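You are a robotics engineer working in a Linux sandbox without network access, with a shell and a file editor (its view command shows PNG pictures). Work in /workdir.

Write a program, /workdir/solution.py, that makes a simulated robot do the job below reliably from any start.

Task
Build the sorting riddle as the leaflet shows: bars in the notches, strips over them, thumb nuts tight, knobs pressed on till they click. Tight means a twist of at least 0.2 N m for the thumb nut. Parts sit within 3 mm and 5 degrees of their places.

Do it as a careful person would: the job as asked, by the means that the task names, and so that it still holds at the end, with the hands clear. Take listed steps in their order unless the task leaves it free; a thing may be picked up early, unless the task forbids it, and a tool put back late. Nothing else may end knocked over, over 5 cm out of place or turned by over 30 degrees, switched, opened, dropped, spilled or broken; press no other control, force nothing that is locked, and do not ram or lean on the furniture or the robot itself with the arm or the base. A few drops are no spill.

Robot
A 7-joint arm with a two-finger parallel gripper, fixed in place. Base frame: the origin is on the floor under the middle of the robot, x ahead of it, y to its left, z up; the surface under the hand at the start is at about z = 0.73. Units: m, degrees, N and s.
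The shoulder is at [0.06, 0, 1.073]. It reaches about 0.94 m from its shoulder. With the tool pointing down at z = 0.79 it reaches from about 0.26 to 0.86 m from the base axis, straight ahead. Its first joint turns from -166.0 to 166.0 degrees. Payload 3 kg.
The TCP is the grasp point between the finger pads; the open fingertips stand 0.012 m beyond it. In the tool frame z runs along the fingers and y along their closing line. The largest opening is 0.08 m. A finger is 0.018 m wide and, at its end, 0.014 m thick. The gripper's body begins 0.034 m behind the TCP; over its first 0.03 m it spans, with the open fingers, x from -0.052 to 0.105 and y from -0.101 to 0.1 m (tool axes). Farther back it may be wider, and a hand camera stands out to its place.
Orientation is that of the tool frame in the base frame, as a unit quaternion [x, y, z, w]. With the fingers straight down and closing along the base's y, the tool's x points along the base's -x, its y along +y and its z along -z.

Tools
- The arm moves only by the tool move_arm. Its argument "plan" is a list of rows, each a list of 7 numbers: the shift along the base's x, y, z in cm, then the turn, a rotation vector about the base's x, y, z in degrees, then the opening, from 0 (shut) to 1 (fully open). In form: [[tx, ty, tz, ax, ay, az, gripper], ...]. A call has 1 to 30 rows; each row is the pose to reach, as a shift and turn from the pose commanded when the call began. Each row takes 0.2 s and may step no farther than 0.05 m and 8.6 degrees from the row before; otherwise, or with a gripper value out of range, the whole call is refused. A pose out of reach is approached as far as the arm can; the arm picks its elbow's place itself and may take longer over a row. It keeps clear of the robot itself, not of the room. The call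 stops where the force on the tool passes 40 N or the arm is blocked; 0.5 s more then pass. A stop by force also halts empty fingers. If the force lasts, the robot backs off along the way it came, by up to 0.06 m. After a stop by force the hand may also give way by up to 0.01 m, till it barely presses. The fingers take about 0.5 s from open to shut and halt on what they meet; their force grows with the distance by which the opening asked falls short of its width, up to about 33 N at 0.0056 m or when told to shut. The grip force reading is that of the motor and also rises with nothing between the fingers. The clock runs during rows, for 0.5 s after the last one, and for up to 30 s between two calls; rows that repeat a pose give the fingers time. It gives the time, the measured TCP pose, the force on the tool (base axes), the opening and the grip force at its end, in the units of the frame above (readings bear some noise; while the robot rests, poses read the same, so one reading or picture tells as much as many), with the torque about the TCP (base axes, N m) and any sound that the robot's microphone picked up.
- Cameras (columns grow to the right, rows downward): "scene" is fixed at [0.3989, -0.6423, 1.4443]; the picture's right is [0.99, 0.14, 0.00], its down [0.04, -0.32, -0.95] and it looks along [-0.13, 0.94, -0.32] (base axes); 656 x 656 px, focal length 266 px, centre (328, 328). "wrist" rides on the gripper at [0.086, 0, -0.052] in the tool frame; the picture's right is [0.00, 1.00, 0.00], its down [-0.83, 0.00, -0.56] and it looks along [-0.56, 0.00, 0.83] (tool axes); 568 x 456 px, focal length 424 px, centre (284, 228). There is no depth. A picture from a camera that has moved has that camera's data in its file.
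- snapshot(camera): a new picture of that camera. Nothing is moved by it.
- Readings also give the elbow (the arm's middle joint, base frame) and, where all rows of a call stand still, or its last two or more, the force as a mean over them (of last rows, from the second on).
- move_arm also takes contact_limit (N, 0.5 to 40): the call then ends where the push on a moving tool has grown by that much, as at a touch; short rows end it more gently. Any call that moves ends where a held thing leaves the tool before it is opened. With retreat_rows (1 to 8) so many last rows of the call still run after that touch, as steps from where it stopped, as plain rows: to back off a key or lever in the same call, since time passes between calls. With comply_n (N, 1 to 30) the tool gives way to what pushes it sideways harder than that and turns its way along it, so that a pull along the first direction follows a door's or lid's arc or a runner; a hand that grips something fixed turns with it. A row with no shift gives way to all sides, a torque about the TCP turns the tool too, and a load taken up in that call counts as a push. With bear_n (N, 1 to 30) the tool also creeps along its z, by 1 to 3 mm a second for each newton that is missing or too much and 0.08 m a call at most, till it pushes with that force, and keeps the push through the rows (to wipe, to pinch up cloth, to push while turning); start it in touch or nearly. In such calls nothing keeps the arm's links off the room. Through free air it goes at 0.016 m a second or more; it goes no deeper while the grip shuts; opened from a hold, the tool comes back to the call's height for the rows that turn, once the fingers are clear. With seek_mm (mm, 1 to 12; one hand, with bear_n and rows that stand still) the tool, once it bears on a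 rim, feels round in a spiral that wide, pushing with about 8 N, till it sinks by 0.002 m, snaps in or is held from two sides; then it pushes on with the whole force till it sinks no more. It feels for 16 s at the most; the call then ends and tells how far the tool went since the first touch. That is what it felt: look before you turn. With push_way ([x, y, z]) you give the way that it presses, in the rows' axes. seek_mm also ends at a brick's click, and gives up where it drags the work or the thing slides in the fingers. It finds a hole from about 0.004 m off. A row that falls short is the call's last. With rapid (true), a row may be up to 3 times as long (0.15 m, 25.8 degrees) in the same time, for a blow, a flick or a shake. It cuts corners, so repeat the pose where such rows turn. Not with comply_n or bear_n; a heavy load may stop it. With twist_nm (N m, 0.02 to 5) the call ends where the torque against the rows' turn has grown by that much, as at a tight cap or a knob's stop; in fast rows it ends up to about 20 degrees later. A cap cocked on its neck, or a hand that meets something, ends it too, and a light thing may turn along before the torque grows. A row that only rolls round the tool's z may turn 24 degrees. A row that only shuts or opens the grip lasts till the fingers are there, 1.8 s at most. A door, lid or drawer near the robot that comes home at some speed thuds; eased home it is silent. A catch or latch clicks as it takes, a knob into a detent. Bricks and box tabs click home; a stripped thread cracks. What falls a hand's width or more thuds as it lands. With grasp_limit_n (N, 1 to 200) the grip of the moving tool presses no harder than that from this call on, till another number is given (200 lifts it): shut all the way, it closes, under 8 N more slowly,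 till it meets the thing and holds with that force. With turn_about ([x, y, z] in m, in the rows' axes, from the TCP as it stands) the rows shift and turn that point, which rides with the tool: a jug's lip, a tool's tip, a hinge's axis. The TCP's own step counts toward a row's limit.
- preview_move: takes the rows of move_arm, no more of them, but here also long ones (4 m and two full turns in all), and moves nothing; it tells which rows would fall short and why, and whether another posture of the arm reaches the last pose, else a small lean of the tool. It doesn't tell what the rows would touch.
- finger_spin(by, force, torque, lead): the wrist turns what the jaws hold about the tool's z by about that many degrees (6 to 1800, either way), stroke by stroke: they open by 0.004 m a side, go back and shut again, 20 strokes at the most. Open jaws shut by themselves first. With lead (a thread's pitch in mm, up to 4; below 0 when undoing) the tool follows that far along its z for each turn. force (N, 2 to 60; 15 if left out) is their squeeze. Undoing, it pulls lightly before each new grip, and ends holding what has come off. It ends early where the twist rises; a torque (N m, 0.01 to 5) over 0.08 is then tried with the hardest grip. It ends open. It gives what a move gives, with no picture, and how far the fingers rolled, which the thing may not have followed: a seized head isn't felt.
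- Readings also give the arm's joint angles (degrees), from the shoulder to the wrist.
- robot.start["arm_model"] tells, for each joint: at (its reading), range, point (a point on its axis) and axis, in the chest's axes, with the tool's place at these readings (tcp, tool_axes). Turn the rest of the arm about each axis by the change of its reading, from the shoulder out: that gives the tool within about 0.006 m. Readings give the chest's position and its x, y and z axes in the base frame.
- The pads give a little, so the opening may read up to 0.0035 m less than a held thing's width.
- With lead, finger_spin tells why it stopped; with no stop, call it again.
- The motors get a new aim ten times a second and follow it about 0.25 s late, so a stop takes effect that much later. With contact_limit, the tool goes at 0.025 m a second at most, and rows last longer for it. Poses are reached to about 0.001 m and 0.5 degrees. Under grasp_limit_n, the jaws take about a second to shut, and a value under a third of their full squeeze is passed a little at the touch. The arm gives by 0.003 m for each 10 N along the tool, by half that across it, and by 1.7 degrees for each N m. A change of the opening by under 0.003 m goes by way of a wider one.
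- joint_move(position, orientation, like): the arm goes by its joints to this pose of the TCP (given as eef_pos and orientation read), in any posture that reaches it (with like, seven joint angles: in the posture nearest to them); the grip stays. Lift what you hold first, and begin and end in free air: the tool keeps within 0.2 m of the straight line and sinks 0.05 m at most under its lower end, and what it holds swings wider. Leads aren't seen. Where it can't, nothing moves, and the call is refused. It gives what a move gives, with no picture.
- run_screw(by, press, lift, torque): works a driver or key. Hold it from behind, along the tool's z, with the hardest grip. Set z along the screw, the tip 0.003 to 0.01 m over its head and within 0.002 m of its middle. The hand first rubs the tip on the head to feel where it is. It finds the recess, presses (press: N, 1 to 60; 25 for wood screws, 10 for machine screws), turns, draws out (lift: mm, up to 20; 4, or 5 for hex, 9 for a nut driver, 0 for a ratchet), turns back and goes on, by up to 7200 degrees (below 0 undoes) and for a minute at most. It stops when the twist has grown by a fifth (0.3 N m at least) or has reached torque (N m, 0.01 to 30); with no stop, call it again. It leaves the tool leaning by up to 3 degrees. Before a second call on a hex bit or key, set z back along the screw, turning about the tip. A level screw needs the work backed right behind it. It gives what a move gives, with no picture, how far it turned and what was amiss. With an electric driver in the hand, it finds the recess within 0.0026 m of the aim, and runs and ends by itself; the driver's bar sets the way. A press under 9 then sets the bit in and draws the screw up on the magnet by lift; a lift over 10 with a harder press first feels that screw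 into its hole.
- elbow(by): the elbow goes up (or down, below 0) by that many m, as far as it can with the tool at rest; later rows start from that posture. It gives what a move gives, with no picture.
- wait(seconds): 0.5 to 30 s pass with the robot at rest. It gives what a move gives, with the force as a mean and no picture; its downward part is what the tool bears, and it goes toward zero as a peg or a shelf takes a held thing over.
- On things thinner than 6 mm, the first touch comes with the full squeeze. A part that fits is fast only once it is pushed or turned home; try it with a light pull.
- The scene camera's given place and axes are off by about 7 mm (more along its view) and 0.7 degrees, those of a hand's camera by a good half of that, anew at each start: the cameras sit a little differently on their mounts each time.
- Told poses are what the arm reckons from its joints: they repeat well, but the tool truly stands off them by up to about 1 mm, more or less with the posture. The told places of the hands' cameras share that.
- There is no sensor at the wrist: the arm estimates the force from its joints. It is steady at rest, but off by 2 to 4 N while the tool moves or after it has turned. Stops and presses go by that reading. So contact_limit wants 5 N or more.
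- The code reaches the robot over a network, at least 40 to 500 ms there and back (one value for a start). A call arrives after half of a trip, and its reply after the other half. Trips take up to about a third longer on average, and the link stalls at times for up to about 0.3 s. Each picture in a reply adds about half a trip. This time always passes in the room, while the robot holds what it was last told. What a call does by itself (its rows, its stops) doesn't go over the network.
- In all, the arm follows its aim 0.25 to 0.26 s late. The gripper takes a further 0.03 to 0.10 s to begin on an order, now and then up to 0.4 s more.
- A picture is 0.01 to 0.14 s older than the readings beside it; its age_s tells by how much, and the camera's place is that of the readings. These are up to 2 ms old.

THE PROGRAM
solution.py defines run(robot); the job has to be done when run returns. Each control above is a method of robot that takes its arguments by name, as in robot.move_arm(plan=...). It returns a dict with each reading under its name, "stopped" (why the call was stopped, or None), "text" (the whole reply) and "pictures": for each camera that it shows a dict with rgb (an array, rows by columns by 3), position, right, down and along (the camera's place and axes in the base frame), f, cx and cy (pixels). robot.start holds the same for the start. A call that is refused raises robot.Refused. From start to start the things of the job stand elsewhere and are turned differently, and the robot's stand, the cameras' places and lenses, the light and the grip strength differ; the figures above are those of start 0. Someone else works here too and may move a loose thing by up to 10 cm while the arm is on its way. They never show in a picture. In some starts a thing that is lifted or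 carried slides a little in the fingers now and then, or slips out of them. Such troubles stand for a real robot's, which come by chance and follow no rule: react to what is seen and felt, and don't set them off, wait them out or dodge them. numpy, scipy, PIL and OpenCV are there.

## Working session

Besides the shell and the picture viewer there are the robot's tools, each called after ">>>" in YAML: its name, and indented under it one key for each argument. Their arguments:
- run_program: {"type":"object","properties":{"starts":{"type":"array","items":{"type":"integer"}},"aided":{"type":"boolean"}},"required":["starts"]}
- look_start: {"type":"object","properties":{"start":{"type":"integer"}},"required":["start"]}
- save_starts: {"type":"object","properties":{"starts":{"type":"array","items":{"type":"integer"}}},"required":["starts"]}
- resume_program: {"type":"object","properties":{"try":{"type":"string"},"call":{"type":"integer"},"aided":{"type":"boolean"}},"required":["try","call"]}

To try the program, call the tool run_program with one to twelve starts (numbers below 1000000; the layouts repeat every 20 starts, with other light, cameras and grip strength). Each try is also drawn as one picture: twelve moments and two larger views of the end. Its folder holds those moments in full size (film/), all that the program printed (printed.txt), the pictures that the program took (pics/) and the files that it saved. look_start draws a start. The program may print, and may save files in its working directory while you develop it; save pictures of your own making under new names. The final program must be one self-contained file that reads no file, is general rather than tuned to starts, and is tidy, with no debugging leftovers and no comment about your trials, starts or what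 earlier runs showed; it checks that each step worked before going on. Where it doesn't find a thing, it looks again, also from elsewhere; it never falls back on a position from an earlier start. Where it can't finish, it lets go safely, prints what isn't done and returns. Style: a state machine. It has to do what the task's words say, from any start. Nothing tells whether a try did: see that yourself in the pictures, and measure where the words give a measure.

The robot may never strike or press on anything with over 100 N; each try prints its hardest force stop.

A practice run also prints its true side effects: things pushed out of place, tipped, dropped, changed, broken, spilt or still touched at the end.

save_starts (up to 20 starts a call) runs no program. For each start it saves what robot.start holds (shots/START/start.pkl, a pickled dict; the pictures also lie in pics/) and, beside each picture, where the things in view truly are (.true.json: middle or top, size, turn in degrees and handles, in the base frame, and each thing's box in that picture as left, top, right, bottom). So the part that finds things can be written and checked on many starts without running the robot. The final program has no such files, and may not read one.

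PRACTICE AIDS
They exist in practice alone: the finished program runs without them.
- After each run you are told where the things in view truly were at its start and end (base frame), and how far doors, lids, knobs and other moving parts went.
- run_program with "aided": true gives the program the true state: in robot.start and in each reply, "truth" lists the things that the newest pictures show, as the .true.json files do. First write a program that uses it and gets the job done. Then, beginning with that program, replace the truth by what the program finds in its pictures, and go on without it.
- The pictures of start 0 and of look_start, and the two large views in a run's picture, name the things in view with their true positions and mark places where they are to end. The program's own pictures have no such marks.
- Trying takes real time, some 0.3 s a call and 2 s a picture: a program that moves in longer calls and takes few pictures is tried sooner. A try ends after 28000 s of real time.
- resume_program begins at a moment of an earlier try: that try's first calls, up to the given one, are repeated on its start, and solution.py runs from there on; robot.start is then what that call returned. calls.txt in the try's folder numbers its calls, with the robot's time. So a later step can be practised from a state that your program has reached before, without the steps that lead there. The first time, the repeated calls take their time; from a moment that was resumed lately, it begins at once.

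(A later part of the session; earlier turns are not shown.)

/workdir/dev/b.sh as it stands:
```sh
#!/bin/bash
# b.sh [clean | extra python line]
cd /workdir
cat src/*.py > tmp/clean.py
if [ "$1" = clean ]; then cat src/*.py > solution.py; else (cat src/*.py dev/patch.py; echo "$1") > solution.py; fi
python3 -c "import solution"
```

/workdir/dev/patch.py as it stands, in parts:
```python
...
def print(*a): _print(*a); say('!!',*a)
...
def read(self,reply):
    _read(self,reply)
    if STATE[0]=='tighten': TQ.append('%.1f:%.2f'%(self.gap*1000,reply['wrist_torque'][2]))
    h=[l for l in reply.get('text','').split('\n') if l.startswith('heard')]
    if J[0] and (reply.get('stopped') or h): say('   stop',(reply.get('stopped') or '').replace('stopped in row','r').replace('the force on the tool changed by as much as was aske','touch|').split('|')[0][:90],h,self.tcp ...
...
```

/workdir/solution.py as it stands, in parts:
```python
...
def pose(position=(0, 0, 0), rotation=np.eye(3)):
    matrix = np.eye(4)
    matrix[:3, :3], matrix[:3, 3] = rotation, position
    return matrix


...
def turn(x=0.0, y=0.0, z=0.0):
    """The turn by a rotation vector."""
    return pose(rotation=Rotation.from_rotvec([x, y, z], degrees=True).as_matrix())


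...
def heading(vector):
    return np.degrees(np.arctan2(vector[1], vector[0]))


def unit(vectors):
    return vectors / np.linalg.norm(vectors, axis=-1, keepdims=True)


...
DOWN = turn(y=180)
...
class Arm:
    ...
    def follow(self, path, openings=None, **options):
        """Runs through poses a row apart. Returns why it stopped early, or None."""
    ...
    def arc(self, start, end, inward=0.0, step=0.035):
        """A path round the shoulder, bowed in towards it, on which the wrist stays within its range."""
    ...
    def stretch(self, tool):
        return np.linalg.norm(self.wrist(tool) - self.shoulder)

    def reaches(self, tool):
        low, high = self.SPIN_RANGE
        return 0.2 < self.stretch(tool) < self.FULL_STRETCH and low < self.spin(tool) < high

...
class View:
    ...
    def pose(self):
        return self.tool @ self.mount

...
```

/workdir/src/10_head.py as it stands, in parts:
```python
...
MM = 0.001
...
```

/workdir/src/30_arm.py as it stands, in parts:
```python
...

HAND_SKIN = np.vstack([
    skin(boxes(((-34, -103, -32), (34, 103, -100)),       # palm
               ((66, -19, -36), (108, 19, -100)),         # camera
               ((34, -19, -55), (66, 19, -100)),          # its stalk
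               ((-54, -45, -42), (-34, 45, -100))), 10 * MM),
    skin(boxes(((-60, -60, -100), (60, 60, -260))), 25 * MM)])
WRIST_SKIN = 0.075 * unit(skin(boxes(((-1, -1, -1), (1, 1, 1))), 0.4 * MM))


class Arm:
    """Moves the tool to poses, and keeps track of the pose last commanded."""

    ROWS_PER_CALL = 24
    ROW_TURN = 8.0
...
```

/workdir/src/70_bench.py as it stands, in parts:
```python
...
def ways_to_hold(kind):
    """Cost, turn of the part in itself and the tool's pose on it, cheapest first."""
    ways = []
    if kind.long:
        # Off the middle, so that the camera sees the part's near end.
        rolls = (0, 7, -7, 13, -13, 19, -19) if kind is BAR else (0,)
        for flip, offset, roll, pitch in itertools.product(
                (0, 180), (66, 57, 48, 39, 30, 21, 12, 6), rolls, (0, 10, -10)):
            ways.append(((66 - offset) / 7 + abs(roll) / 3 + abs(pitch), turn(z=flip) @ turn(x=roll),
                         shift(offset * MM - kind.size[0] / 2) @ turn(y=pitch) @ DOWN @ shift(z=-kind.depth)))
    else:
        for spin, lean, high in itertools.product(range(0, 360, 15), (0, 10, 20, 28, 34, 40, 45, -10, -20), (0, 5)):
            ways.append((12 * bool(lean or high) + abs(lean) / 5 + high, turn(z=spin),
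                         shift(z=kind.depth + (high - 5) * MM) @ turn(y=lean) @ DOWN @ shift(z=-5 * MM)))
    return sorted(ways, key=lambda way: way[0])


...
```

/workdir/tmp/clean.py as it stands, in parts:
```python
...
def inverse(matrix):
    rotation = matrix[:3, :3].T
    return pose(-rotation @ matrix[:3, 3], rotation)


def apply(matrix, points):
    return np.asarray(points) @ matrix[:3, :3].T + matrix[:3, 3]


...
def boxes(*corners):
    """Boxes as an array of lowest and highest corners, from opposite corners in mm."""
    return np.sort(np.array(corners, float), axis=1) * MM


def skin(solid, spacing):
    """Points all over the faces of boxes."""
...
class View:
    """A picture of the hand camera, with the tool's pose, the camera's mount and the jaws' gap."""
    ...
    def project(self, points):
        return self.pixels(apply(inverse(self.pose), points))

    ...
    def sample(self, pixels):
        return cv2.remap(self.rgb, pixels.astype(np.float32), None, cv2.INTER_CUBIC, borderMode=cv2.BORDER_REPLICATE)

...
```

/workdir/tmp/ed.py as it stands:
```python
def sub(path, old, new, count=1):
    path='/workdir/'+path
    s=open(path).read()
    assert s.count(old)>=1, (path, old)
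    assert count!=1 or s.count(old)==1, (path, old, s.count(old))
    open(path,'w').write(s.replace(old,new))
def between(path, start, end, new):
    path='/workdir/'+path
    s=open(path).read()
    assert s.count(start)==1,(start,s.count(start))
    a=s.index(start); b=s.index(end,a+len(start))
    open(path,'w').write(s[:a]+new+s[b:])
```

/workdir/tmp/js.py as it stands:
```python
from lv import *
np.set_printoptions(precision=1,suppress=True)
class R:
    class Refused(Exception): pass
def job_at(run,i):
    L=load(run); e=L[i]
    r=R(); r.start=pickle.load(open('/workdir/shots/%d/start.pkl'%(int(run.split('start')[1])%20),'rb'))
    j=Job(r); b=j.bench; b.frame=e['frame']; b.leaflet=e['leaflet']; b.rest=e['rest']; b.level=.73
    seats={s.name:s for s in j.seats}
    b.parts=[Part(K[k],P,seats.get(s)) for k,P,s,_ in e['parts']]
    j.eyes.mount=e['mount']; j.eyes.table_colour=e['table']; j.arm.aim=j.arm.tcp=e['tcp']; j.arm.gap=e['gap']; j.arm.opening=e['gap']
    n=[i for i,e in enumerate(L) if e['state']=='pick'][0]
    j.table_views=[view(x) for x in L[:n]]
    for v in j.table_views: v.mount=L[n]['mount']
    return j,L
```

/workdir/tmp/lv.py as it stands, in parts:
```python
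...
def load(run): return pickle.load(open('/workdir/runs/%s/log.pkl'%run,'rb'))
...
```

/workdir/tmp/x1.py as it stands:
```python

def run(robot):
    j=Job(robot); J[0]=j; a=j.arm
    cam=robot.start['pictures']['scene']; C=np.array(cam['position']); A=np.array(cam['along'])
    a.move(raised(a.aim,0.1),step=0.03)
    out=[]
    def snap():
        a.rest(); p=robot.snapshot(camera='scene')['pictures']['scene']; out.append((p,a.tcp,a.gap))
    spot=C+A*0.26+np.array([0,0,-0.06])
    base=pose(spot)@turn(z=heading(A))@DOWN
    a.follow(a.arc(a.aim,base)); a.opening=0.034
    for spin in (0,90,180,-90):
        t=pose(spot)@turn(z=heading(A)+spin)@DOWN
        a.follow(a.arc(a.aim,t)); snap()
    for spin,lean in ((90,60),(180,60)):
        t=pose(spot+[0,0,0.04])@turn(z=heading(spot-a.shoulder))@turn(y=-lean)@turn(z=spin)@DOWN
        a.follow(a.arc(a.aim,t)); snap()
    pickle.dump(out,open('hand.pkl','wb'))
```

View /workdir/tmp/o.png

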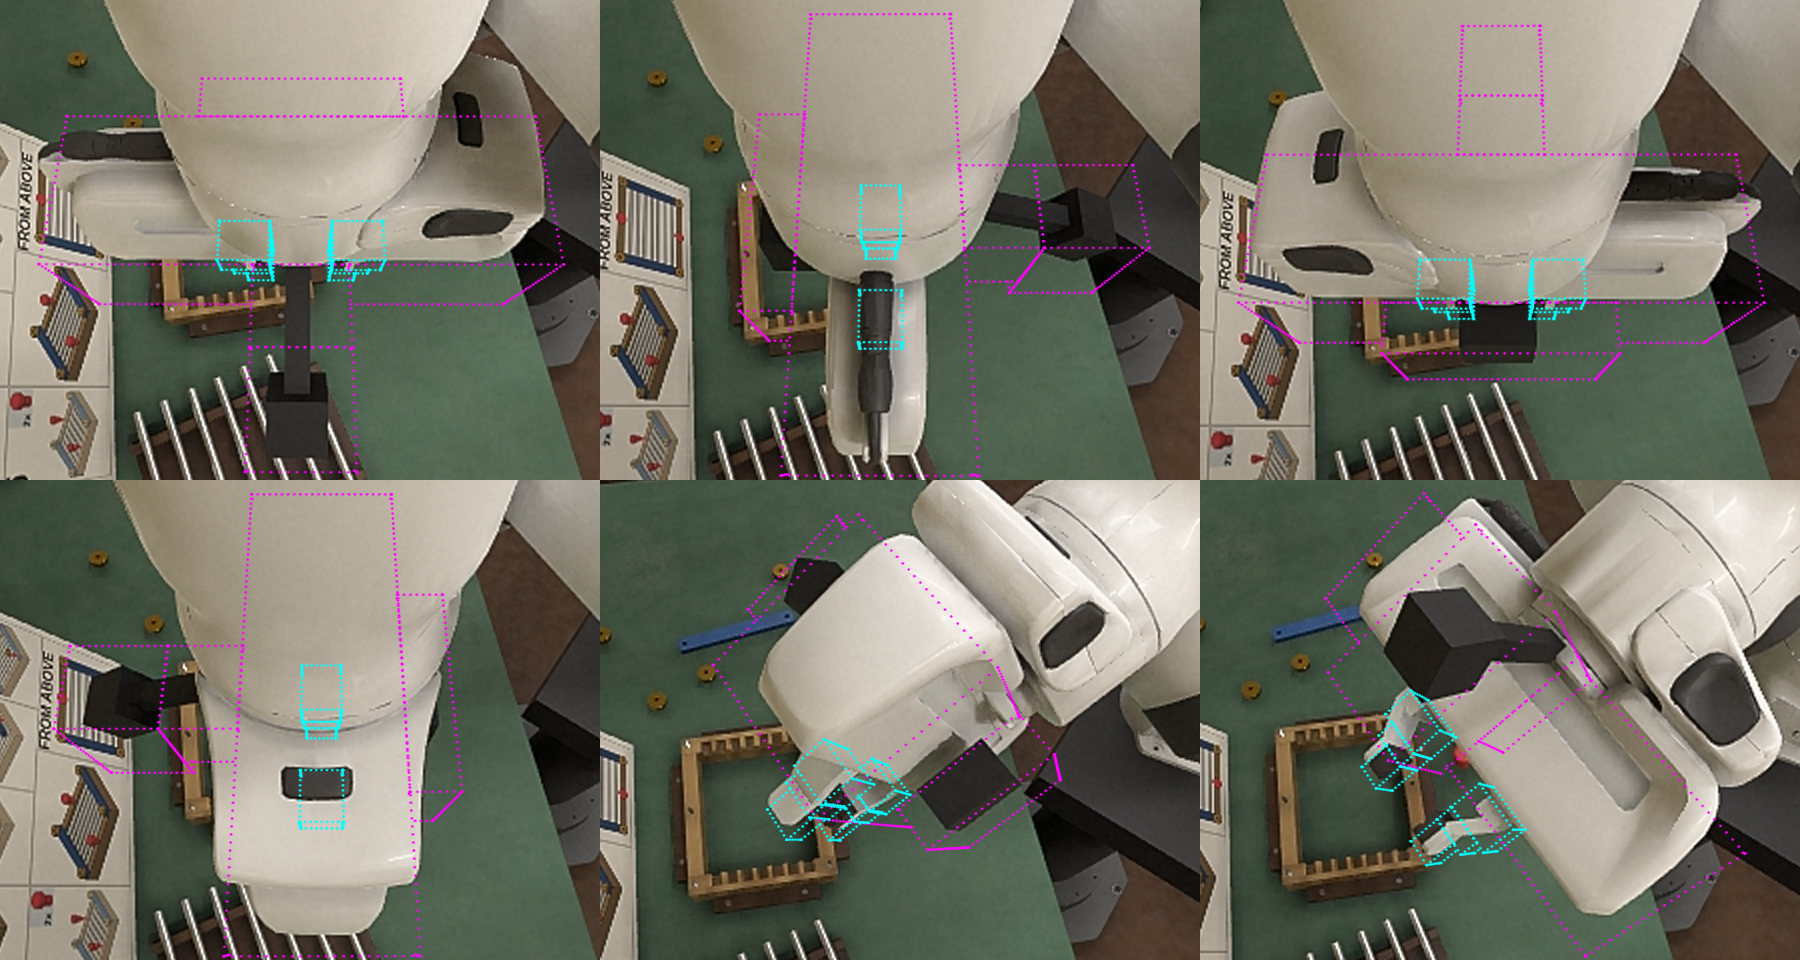

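```bash
cd /workdir && python3 - <<'E'
s=open('tmp/x1.py').read()
a=s.index('    spot=C+A'); b=s.index("    pickle.dump")
s=s[:a]+'''    H=unit(A*[1,1,0]); spot=C+H*0.24+np.array([0,0,-0.05])
    base=pose(spot)@turn(z=heading(A))@DOWN
    a.follow(a.arc(a.aim,base)); a.opening=0.034
    for spin in (-90,-180,0,90):
        t=pose(spot)@turn(z=heading(A)+spin)@DOWN
        if not a.reaches(t): print('no',spin,a.stretch(t),a.spin(t))
        a.follow(a.arc(a.aim,t)); snap()
    spot=C+H*0.17+np.array([0,0,-0.06])
    for spin in (0,90):
        t=pose(spot)@turn(z=heading(-H))@turn(y=-80)@turn(z=spin)@DOWN
        a.follow(a.arc(a.aim,t)); snap()
'''+s[b:]
open('tmp/x1.py','w').write(s)
E
(cat src/*.py dev/patch.py tmp/x1.py) > solution.py; python3 -c "import solution"
```

```text
(no output)
```

>>> run_program:
  starts: [11]
  aided: true

```text
start 11: the program ran to its end; ended at 44 s after 21 calls; force stops 0; side effects: none; picture: runs/025_start11/film.png
truly, at the start (base frame, m): aluminium bar middle [0.204, 0.618, 0.753], turned 0.0 degrees; aluminium bar middle [0.221, 0.648, 0.753], turned 0.0 degrees; aluminium bar middle [0.238, 0.677, 0.753], turned 0.0 degrees; aluminium bar middle [0.255, 0.706, 0.753], turned 0.0 degrees; aluminium bar middle [0.272, 0.736, 0.753], turned 0.0 degrees; aluminium bar middle [0.289, 0.765, 0.753], turned 0.0 degrees; aluminium bar middle [0.306, 0.795, 0.753], turned 0.0 degrees; clamp strip middle [0.676, 0.273, 0.735], turned -125.0 degrees; clamp strip middle [0.379, 0.224, 0.735], turned -31.0 degrees; thumb nut middle [0.841, 0.411, 0.737], turned 154.0 degrees; thumb nut middle [0.658, 0.366, 0.737], turned -122.0 degrees; thumb nut middle [0.685, 0.447, 0.737], turned -78.0 degrees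; thumb nut middle [0.694, 0.136, 0.737], turned 103.0 degrees; red knob middle [0.535, 0.131, 0.747], turned 130.0 degrees; red knob middle [0.363, 0.352, 0.747], turned -91.0 degrees; bar rest middle [0.255, 0.706, 0.741], turned -30.0 degrees
truly, at the end (base frame, m): aluminium bar middle [0.204, 0.618, 0.753], turned 0.0 degrees; aluminium bar middle [0.221, 0.648, 0.753], turned 0.0 degrees; aluminium bar middle [0.238, 0.677, 0.753], turned 0.0 degrees; aluminium bar middle [0.255, 0.706, 0.753], turned 0.0 degrees; aluminium bar middle [0.272, 0.736, 0.753], turned 0.0 degrees; aluminium bar middle [0.289, 0.765, 0.753], turned 0.0 degrees; aluminium bar middle [0.306, 0.795, 0.753], turned 0.0 degrees; clamp strip middle [0.676, 0.273, 0.735], turned -125.0 degrees; clamp strip middle [0.379, 0.224, 0.735], turned -31.0 degrees; thumb nut middle [0.841, 0.411, 0.737], turned 154.0 degrees; thumb nut middle [0.658, 0.366, 0.737], turned -122.0 degrees; thumb nut middle [0.685, 0.447, 0.737], turned -78.0 degrees; thumb nut middle [0.694, 0.136, 0.737], turned 103.0 degrees; red knob middle [0.535, 0.131, 0.747], turned 130.0 degrees; red knob middle [0.363, 0.352, 0.747], turned -91.0 degrees
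no 0 0.6959179967460695 -109.89463524033641
```

```bash
cd /workdir/tmp && cat > c8.py <<'E'
from js import *
out=pickle.load(open('/workdir/runs/025_start11/hand.pkl','rb')); ims=[]
# resample each picture on the tool plane through the axis that faces the camera: 3 px per mm, grid every 20 mm
for k,(p,tcp,gap) in enumerate(out):
    cam=pose(p['position'],np.array([p['right'],p['down'],p['along']]).T)
    v=View(p,cam,np.eye(4),0.0); eye=apply(inverse(tcp),cam[:3,3]); print(k,eye*1000)
    ax=np.abs(eye).argmax(); s=2.5
    b,a=np.mgrid[-160:30:1/s,-120:120:1/s]
    if ax==0: P=np.dstack([0*a,a,b]); name='y,z'
    elif ax==1: P=np.dstack([a,0*a,b]); name='x,z'
    else: b=b+65; P=np.dstack([a,b,0*a-40]); name='x,y at z-40'
    im=v.sample(v.project(apply(tcp,P*MM))).clip(0,255).astype(np.uint8)
    for g in range(-160,121,20):
        u=int((g+120)*s); w=int((g-b[0,0])*s)
        if 0<=u<im.shape[1]: im[::4,u]=(255,0,255); cv2.putText(im,str(g),(u-12,im.shape[0]-3),0,.35,(255,255,0),1)
        if 0<=w<im.shape[0]: im[w,::4]=(255,0,255); cv2.putText(im,str(g),(0,w+4),0,.35,(255,255,0),1)
    cv2.putText(im,name+' eye %s'%(eye*1000).round(),(40,14),0,.45,(0,255,255),1); ims.append(im)
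cv2.imwrite('o.png',np.vstack([np.hstack(ims[i:i+3]) for i in range(0,6,3)])[...,::-1])
E
python3 c8.py
```

```text
0 [   0.2 -239.8  -49.9]
1 [-239.9    0.4  -50.1]
2 [239.6   0.6 -49.9]
3 [  0.5 240.  -49.7]
4 [-88.5  -0.4 156.8]
5 [  0.5 -87.8 156.5]
```

View /workdir/tmp/o.png

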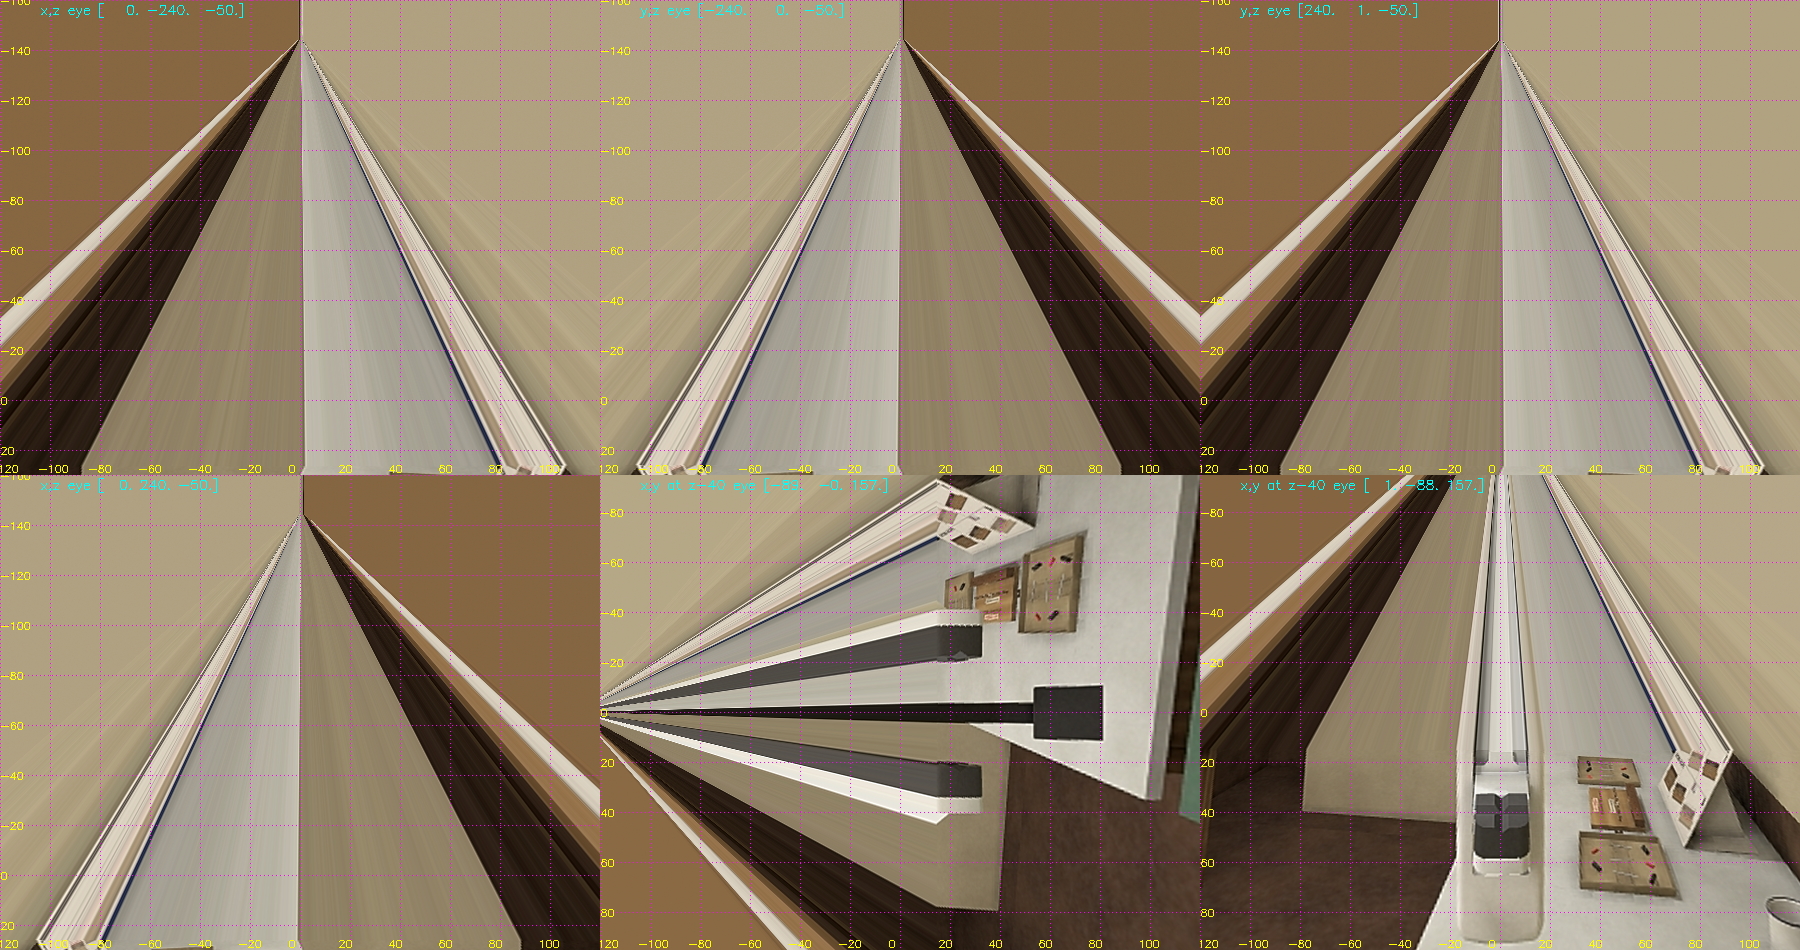

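>>> run_program:
  starts: [0]
  aided: true

```text
start 0: the program ran to its end; ended at 43 s after 22 calls; force stops 0; side effects: none; picture: runs/026_start0/film.png
truly, at the start (base frame, m): aluminium bar middle [0.214, 0.517, 0.753], turned 45.0 degrees; aluminium bar middle [0.247, 0.527, 0.753], turned 45.0 degrees; aluminium bar middle [0.279, 0.536, 0.753], turned 45.0 degrees; aluminium bar middle [0.312, 0.545, 0.753], turned 45.0 degrees; aluminium bar middle [0.345, 0.555, 0.753], turned 45.0 degrees; aluminium bar middle [0.377, 0.564, 0.753], turned 45.0 degrees; aluminium bar middle [0.41, 0.573, 0.753], turned 45.0 degrees; clamp strip middle [0.797, 0.008, 0.735], turned 125.0 degrees; clamp strip middle [0.533, 0.135, 0.735], turned 48.0 degrees; thumb nut middle [0.772, 0.248, 0.737], turned -27.0 degrees; thumb nut middle [0.855, 0.142, 0.737], turned 79.0 degrees; thumb nut middle [0.884, 0.186, 0.737], turned 155.0 degrees; thumb nut middle [0.559, 0.041, 0.737], turned -70.0 degrees; red knob middle [0.691, 0.21, 0.747], turned -76.0 degrees; red knob middle [0.74, 0.319, 0.747], turned -119.0 degrees; bar rest middle [0.312, 0.545, 0.741], turned -74.0 degrees
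truly, at the end (base frame, m): aluminium bar middle [0.345, 0.555, 0.753], turned 45.0 degrees; aluminium bar middle [0.377, 0.564, 0.753], turned 45.0 degrees; aluminium bar middle [0.41, 0.573, 0.753], turned 45.0 degrees; clamp strip middle [0.797, 0.008, 0.735], turned 125.0 degrees; clamp strip middle [0.533, 0.135, 0.735], turned 48.0 degrees; thumb nut middle [0.772, 0.248, 0.737], turned -27.0 degrees; thumb nut middle [0.855, 0.142, 0.737], turned 79.0 degrees; thumb nut middle [0.884, 0.186, 0.737], turned 155.0 degrees; thumb nut middle [0.559, 0.041, 0.737], turned -70.0 degrees; red knob middle [0.691, 0.21, 0.747], turned -76.0 degrees; red knob middle [0.74, 0.319, 0.747], turned -119.0 degrees
no 90 0.6742229476930625 -118.94923907892435
```

```bash
cd /workdir/tmp && sed -i 's/025_start11/026_start0/' c8.py && python3 c8.py
```

```text
0 [   0.7 -240.1  -49.4]
1 [-239.9   -0.5  -49.8]
2 [240.5   0.5 -49.3]
3 [ -1.7 240.2 -49.1]
4 [-88.9  -0.  156.5]
5 [ -0.7 -89.  156.7]
```

View /workdir/tmp/o.png

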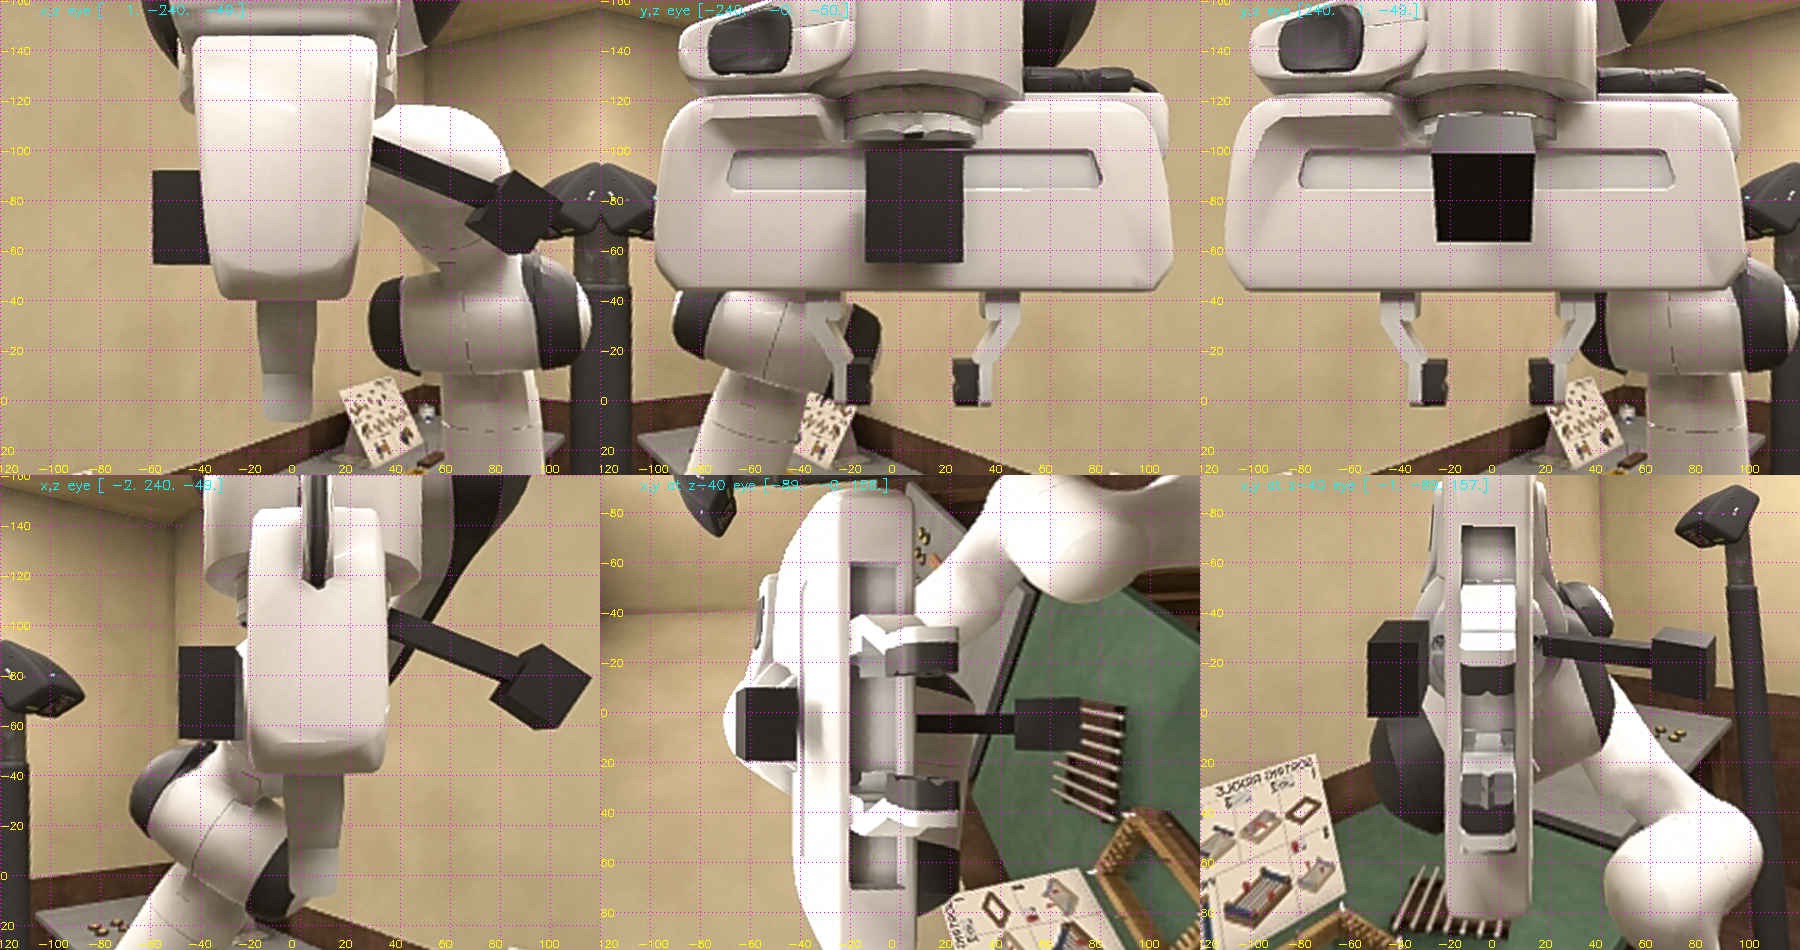

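```bash
cd /workdir/tmp && python3 - <<'E'
from ed import *
J='src/80_job.py'; B='src/70_bench.py'; S='src/50_shapes.py'
between('src/30_arm.py','HAND_SKIN = np.vstack([','WRIST_SKIN =','''HAND_SKIN = np.vstack([
    skin(boxes(((-19, -98, -33), (19, 98, -40)),          # palm
               ((-22, -103, -41), (22, 103, -55)),
               ((-26, -103, -58), (26, 103, -67)),
               ((-54, -19, -43), (-30, 19, -84)),         # box on its back
               ((78, -15, -45), (97, 15, -54)),           # camera
               ((67, -15, -55), (107, 15, -85)),
               ((30, -5, -66), (66, 5, -96))), 10 * MM),  # its stalk
    skin(boxes(((-33, -103, -76), (33, 103, -115)),       # back of the palm
               ((-35, -95, -115), (35, 50, -160)),        # last link
               ((-50, -50, -108), (50, 50, -160)),
               ((-60, -60, -170), (60, 60, -260))), 25 * MM)])
''')
sub(B,'(0, 10, 20, 28, 34, 40, 45, -10, -20)','(0, 10, 20, 28, 34, 40, 45, -10, -20, -28)')
sub(B,'(66, 57, 48, 39, 30, 21, 12, 6), rolls, (0, 10, -10))','(66, 57, 48, 39, 30, 21, 12, 6), rolls, (0, 10, -10, -20))')
E
../dev/b.sh clean; python3 -c "
from js import *
print(len(HAND_SKIN)); t=turn(y=-20)@DOWN; print(apply(t,[.1,0,0]))"; (python3 c4.py 022_start{0,2,4,5,6} 021_start{1,3} > a.txt 2>&1 & python3 c4.py 023_start{7,8,9,10,11,12} 021_start16 > b.txt 2>&1; wait; cat a.txt b.txt)
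```

```text
1546
[-0.1  0.  -0. ]
022_start0 11s t3[t c15.5 j12 t10 o0 z8 park 228 ] t4[t c20.0 j12 t28 o0 z9 park 277 ]
022_start2 9s k2[k c10.0 j12 t45 o0 z10 park 384 ]
022_start4 4s c2[c c2.5 j12 t0 o66 z10]
022_start5 7s b7[b c8.8 j12 t7 o6 z8 park 403 ] t4[t c20.0 j12 t10 o0 z7 park 95 ]
022_start6 12s k1[k c9.5 j12 t20 o0 z12 park 417 ] k2[k c20.0 j12 t40 o0 z10 park 323 ]
021_start1 6s t4[t c20.0 j12 t10 o0 z7 park 201 ] k2[k c20.0 j12 t10 o0 z12 park 95 ]
021_start3 9s t4[t c20.0 j12 t10 o0 z8 park 295 ]
023_start7 13s c2[c c3.0 j12 t10 o7 z26 park 313 ] t4[t c4.7 j12 t45 o0 z9 park 342 ] k2[k c20.0 j12 t28 o0 z11 park 283 ]
023_start8 8s t4[t c5.7 j12 t20 o0 z8 park 234 ] k2[k c3.1 j12 t28 o0 z11 park 268 ]
023_start9 11s c2[c c7.6 j12 t0 o30 z10 park 402 ]
023_start10 5s t4[t c20.0 j12 t10 o0 z7 park 108 ]
023_start11 11s t4[t c20.0 j12 t45 o0 z9 park 390 ]
023_start12 6s
021_start16 6s t4[t c20.0 j12 t20 o0 z8 park 300 ]
```

```bash
cd /workdir/tmp && python3 - <<'E'
from ed import *
sub('src/70_bench.py','(66, 57, 48, 39, 30, 21, 12, 6)','(66, 57, 48, 39, 30, 24, 18, 12, 6)')
E
cd .. && dev/b.sh "Job.MOST_TROUBLES=3"
```

```text
(no output)
```

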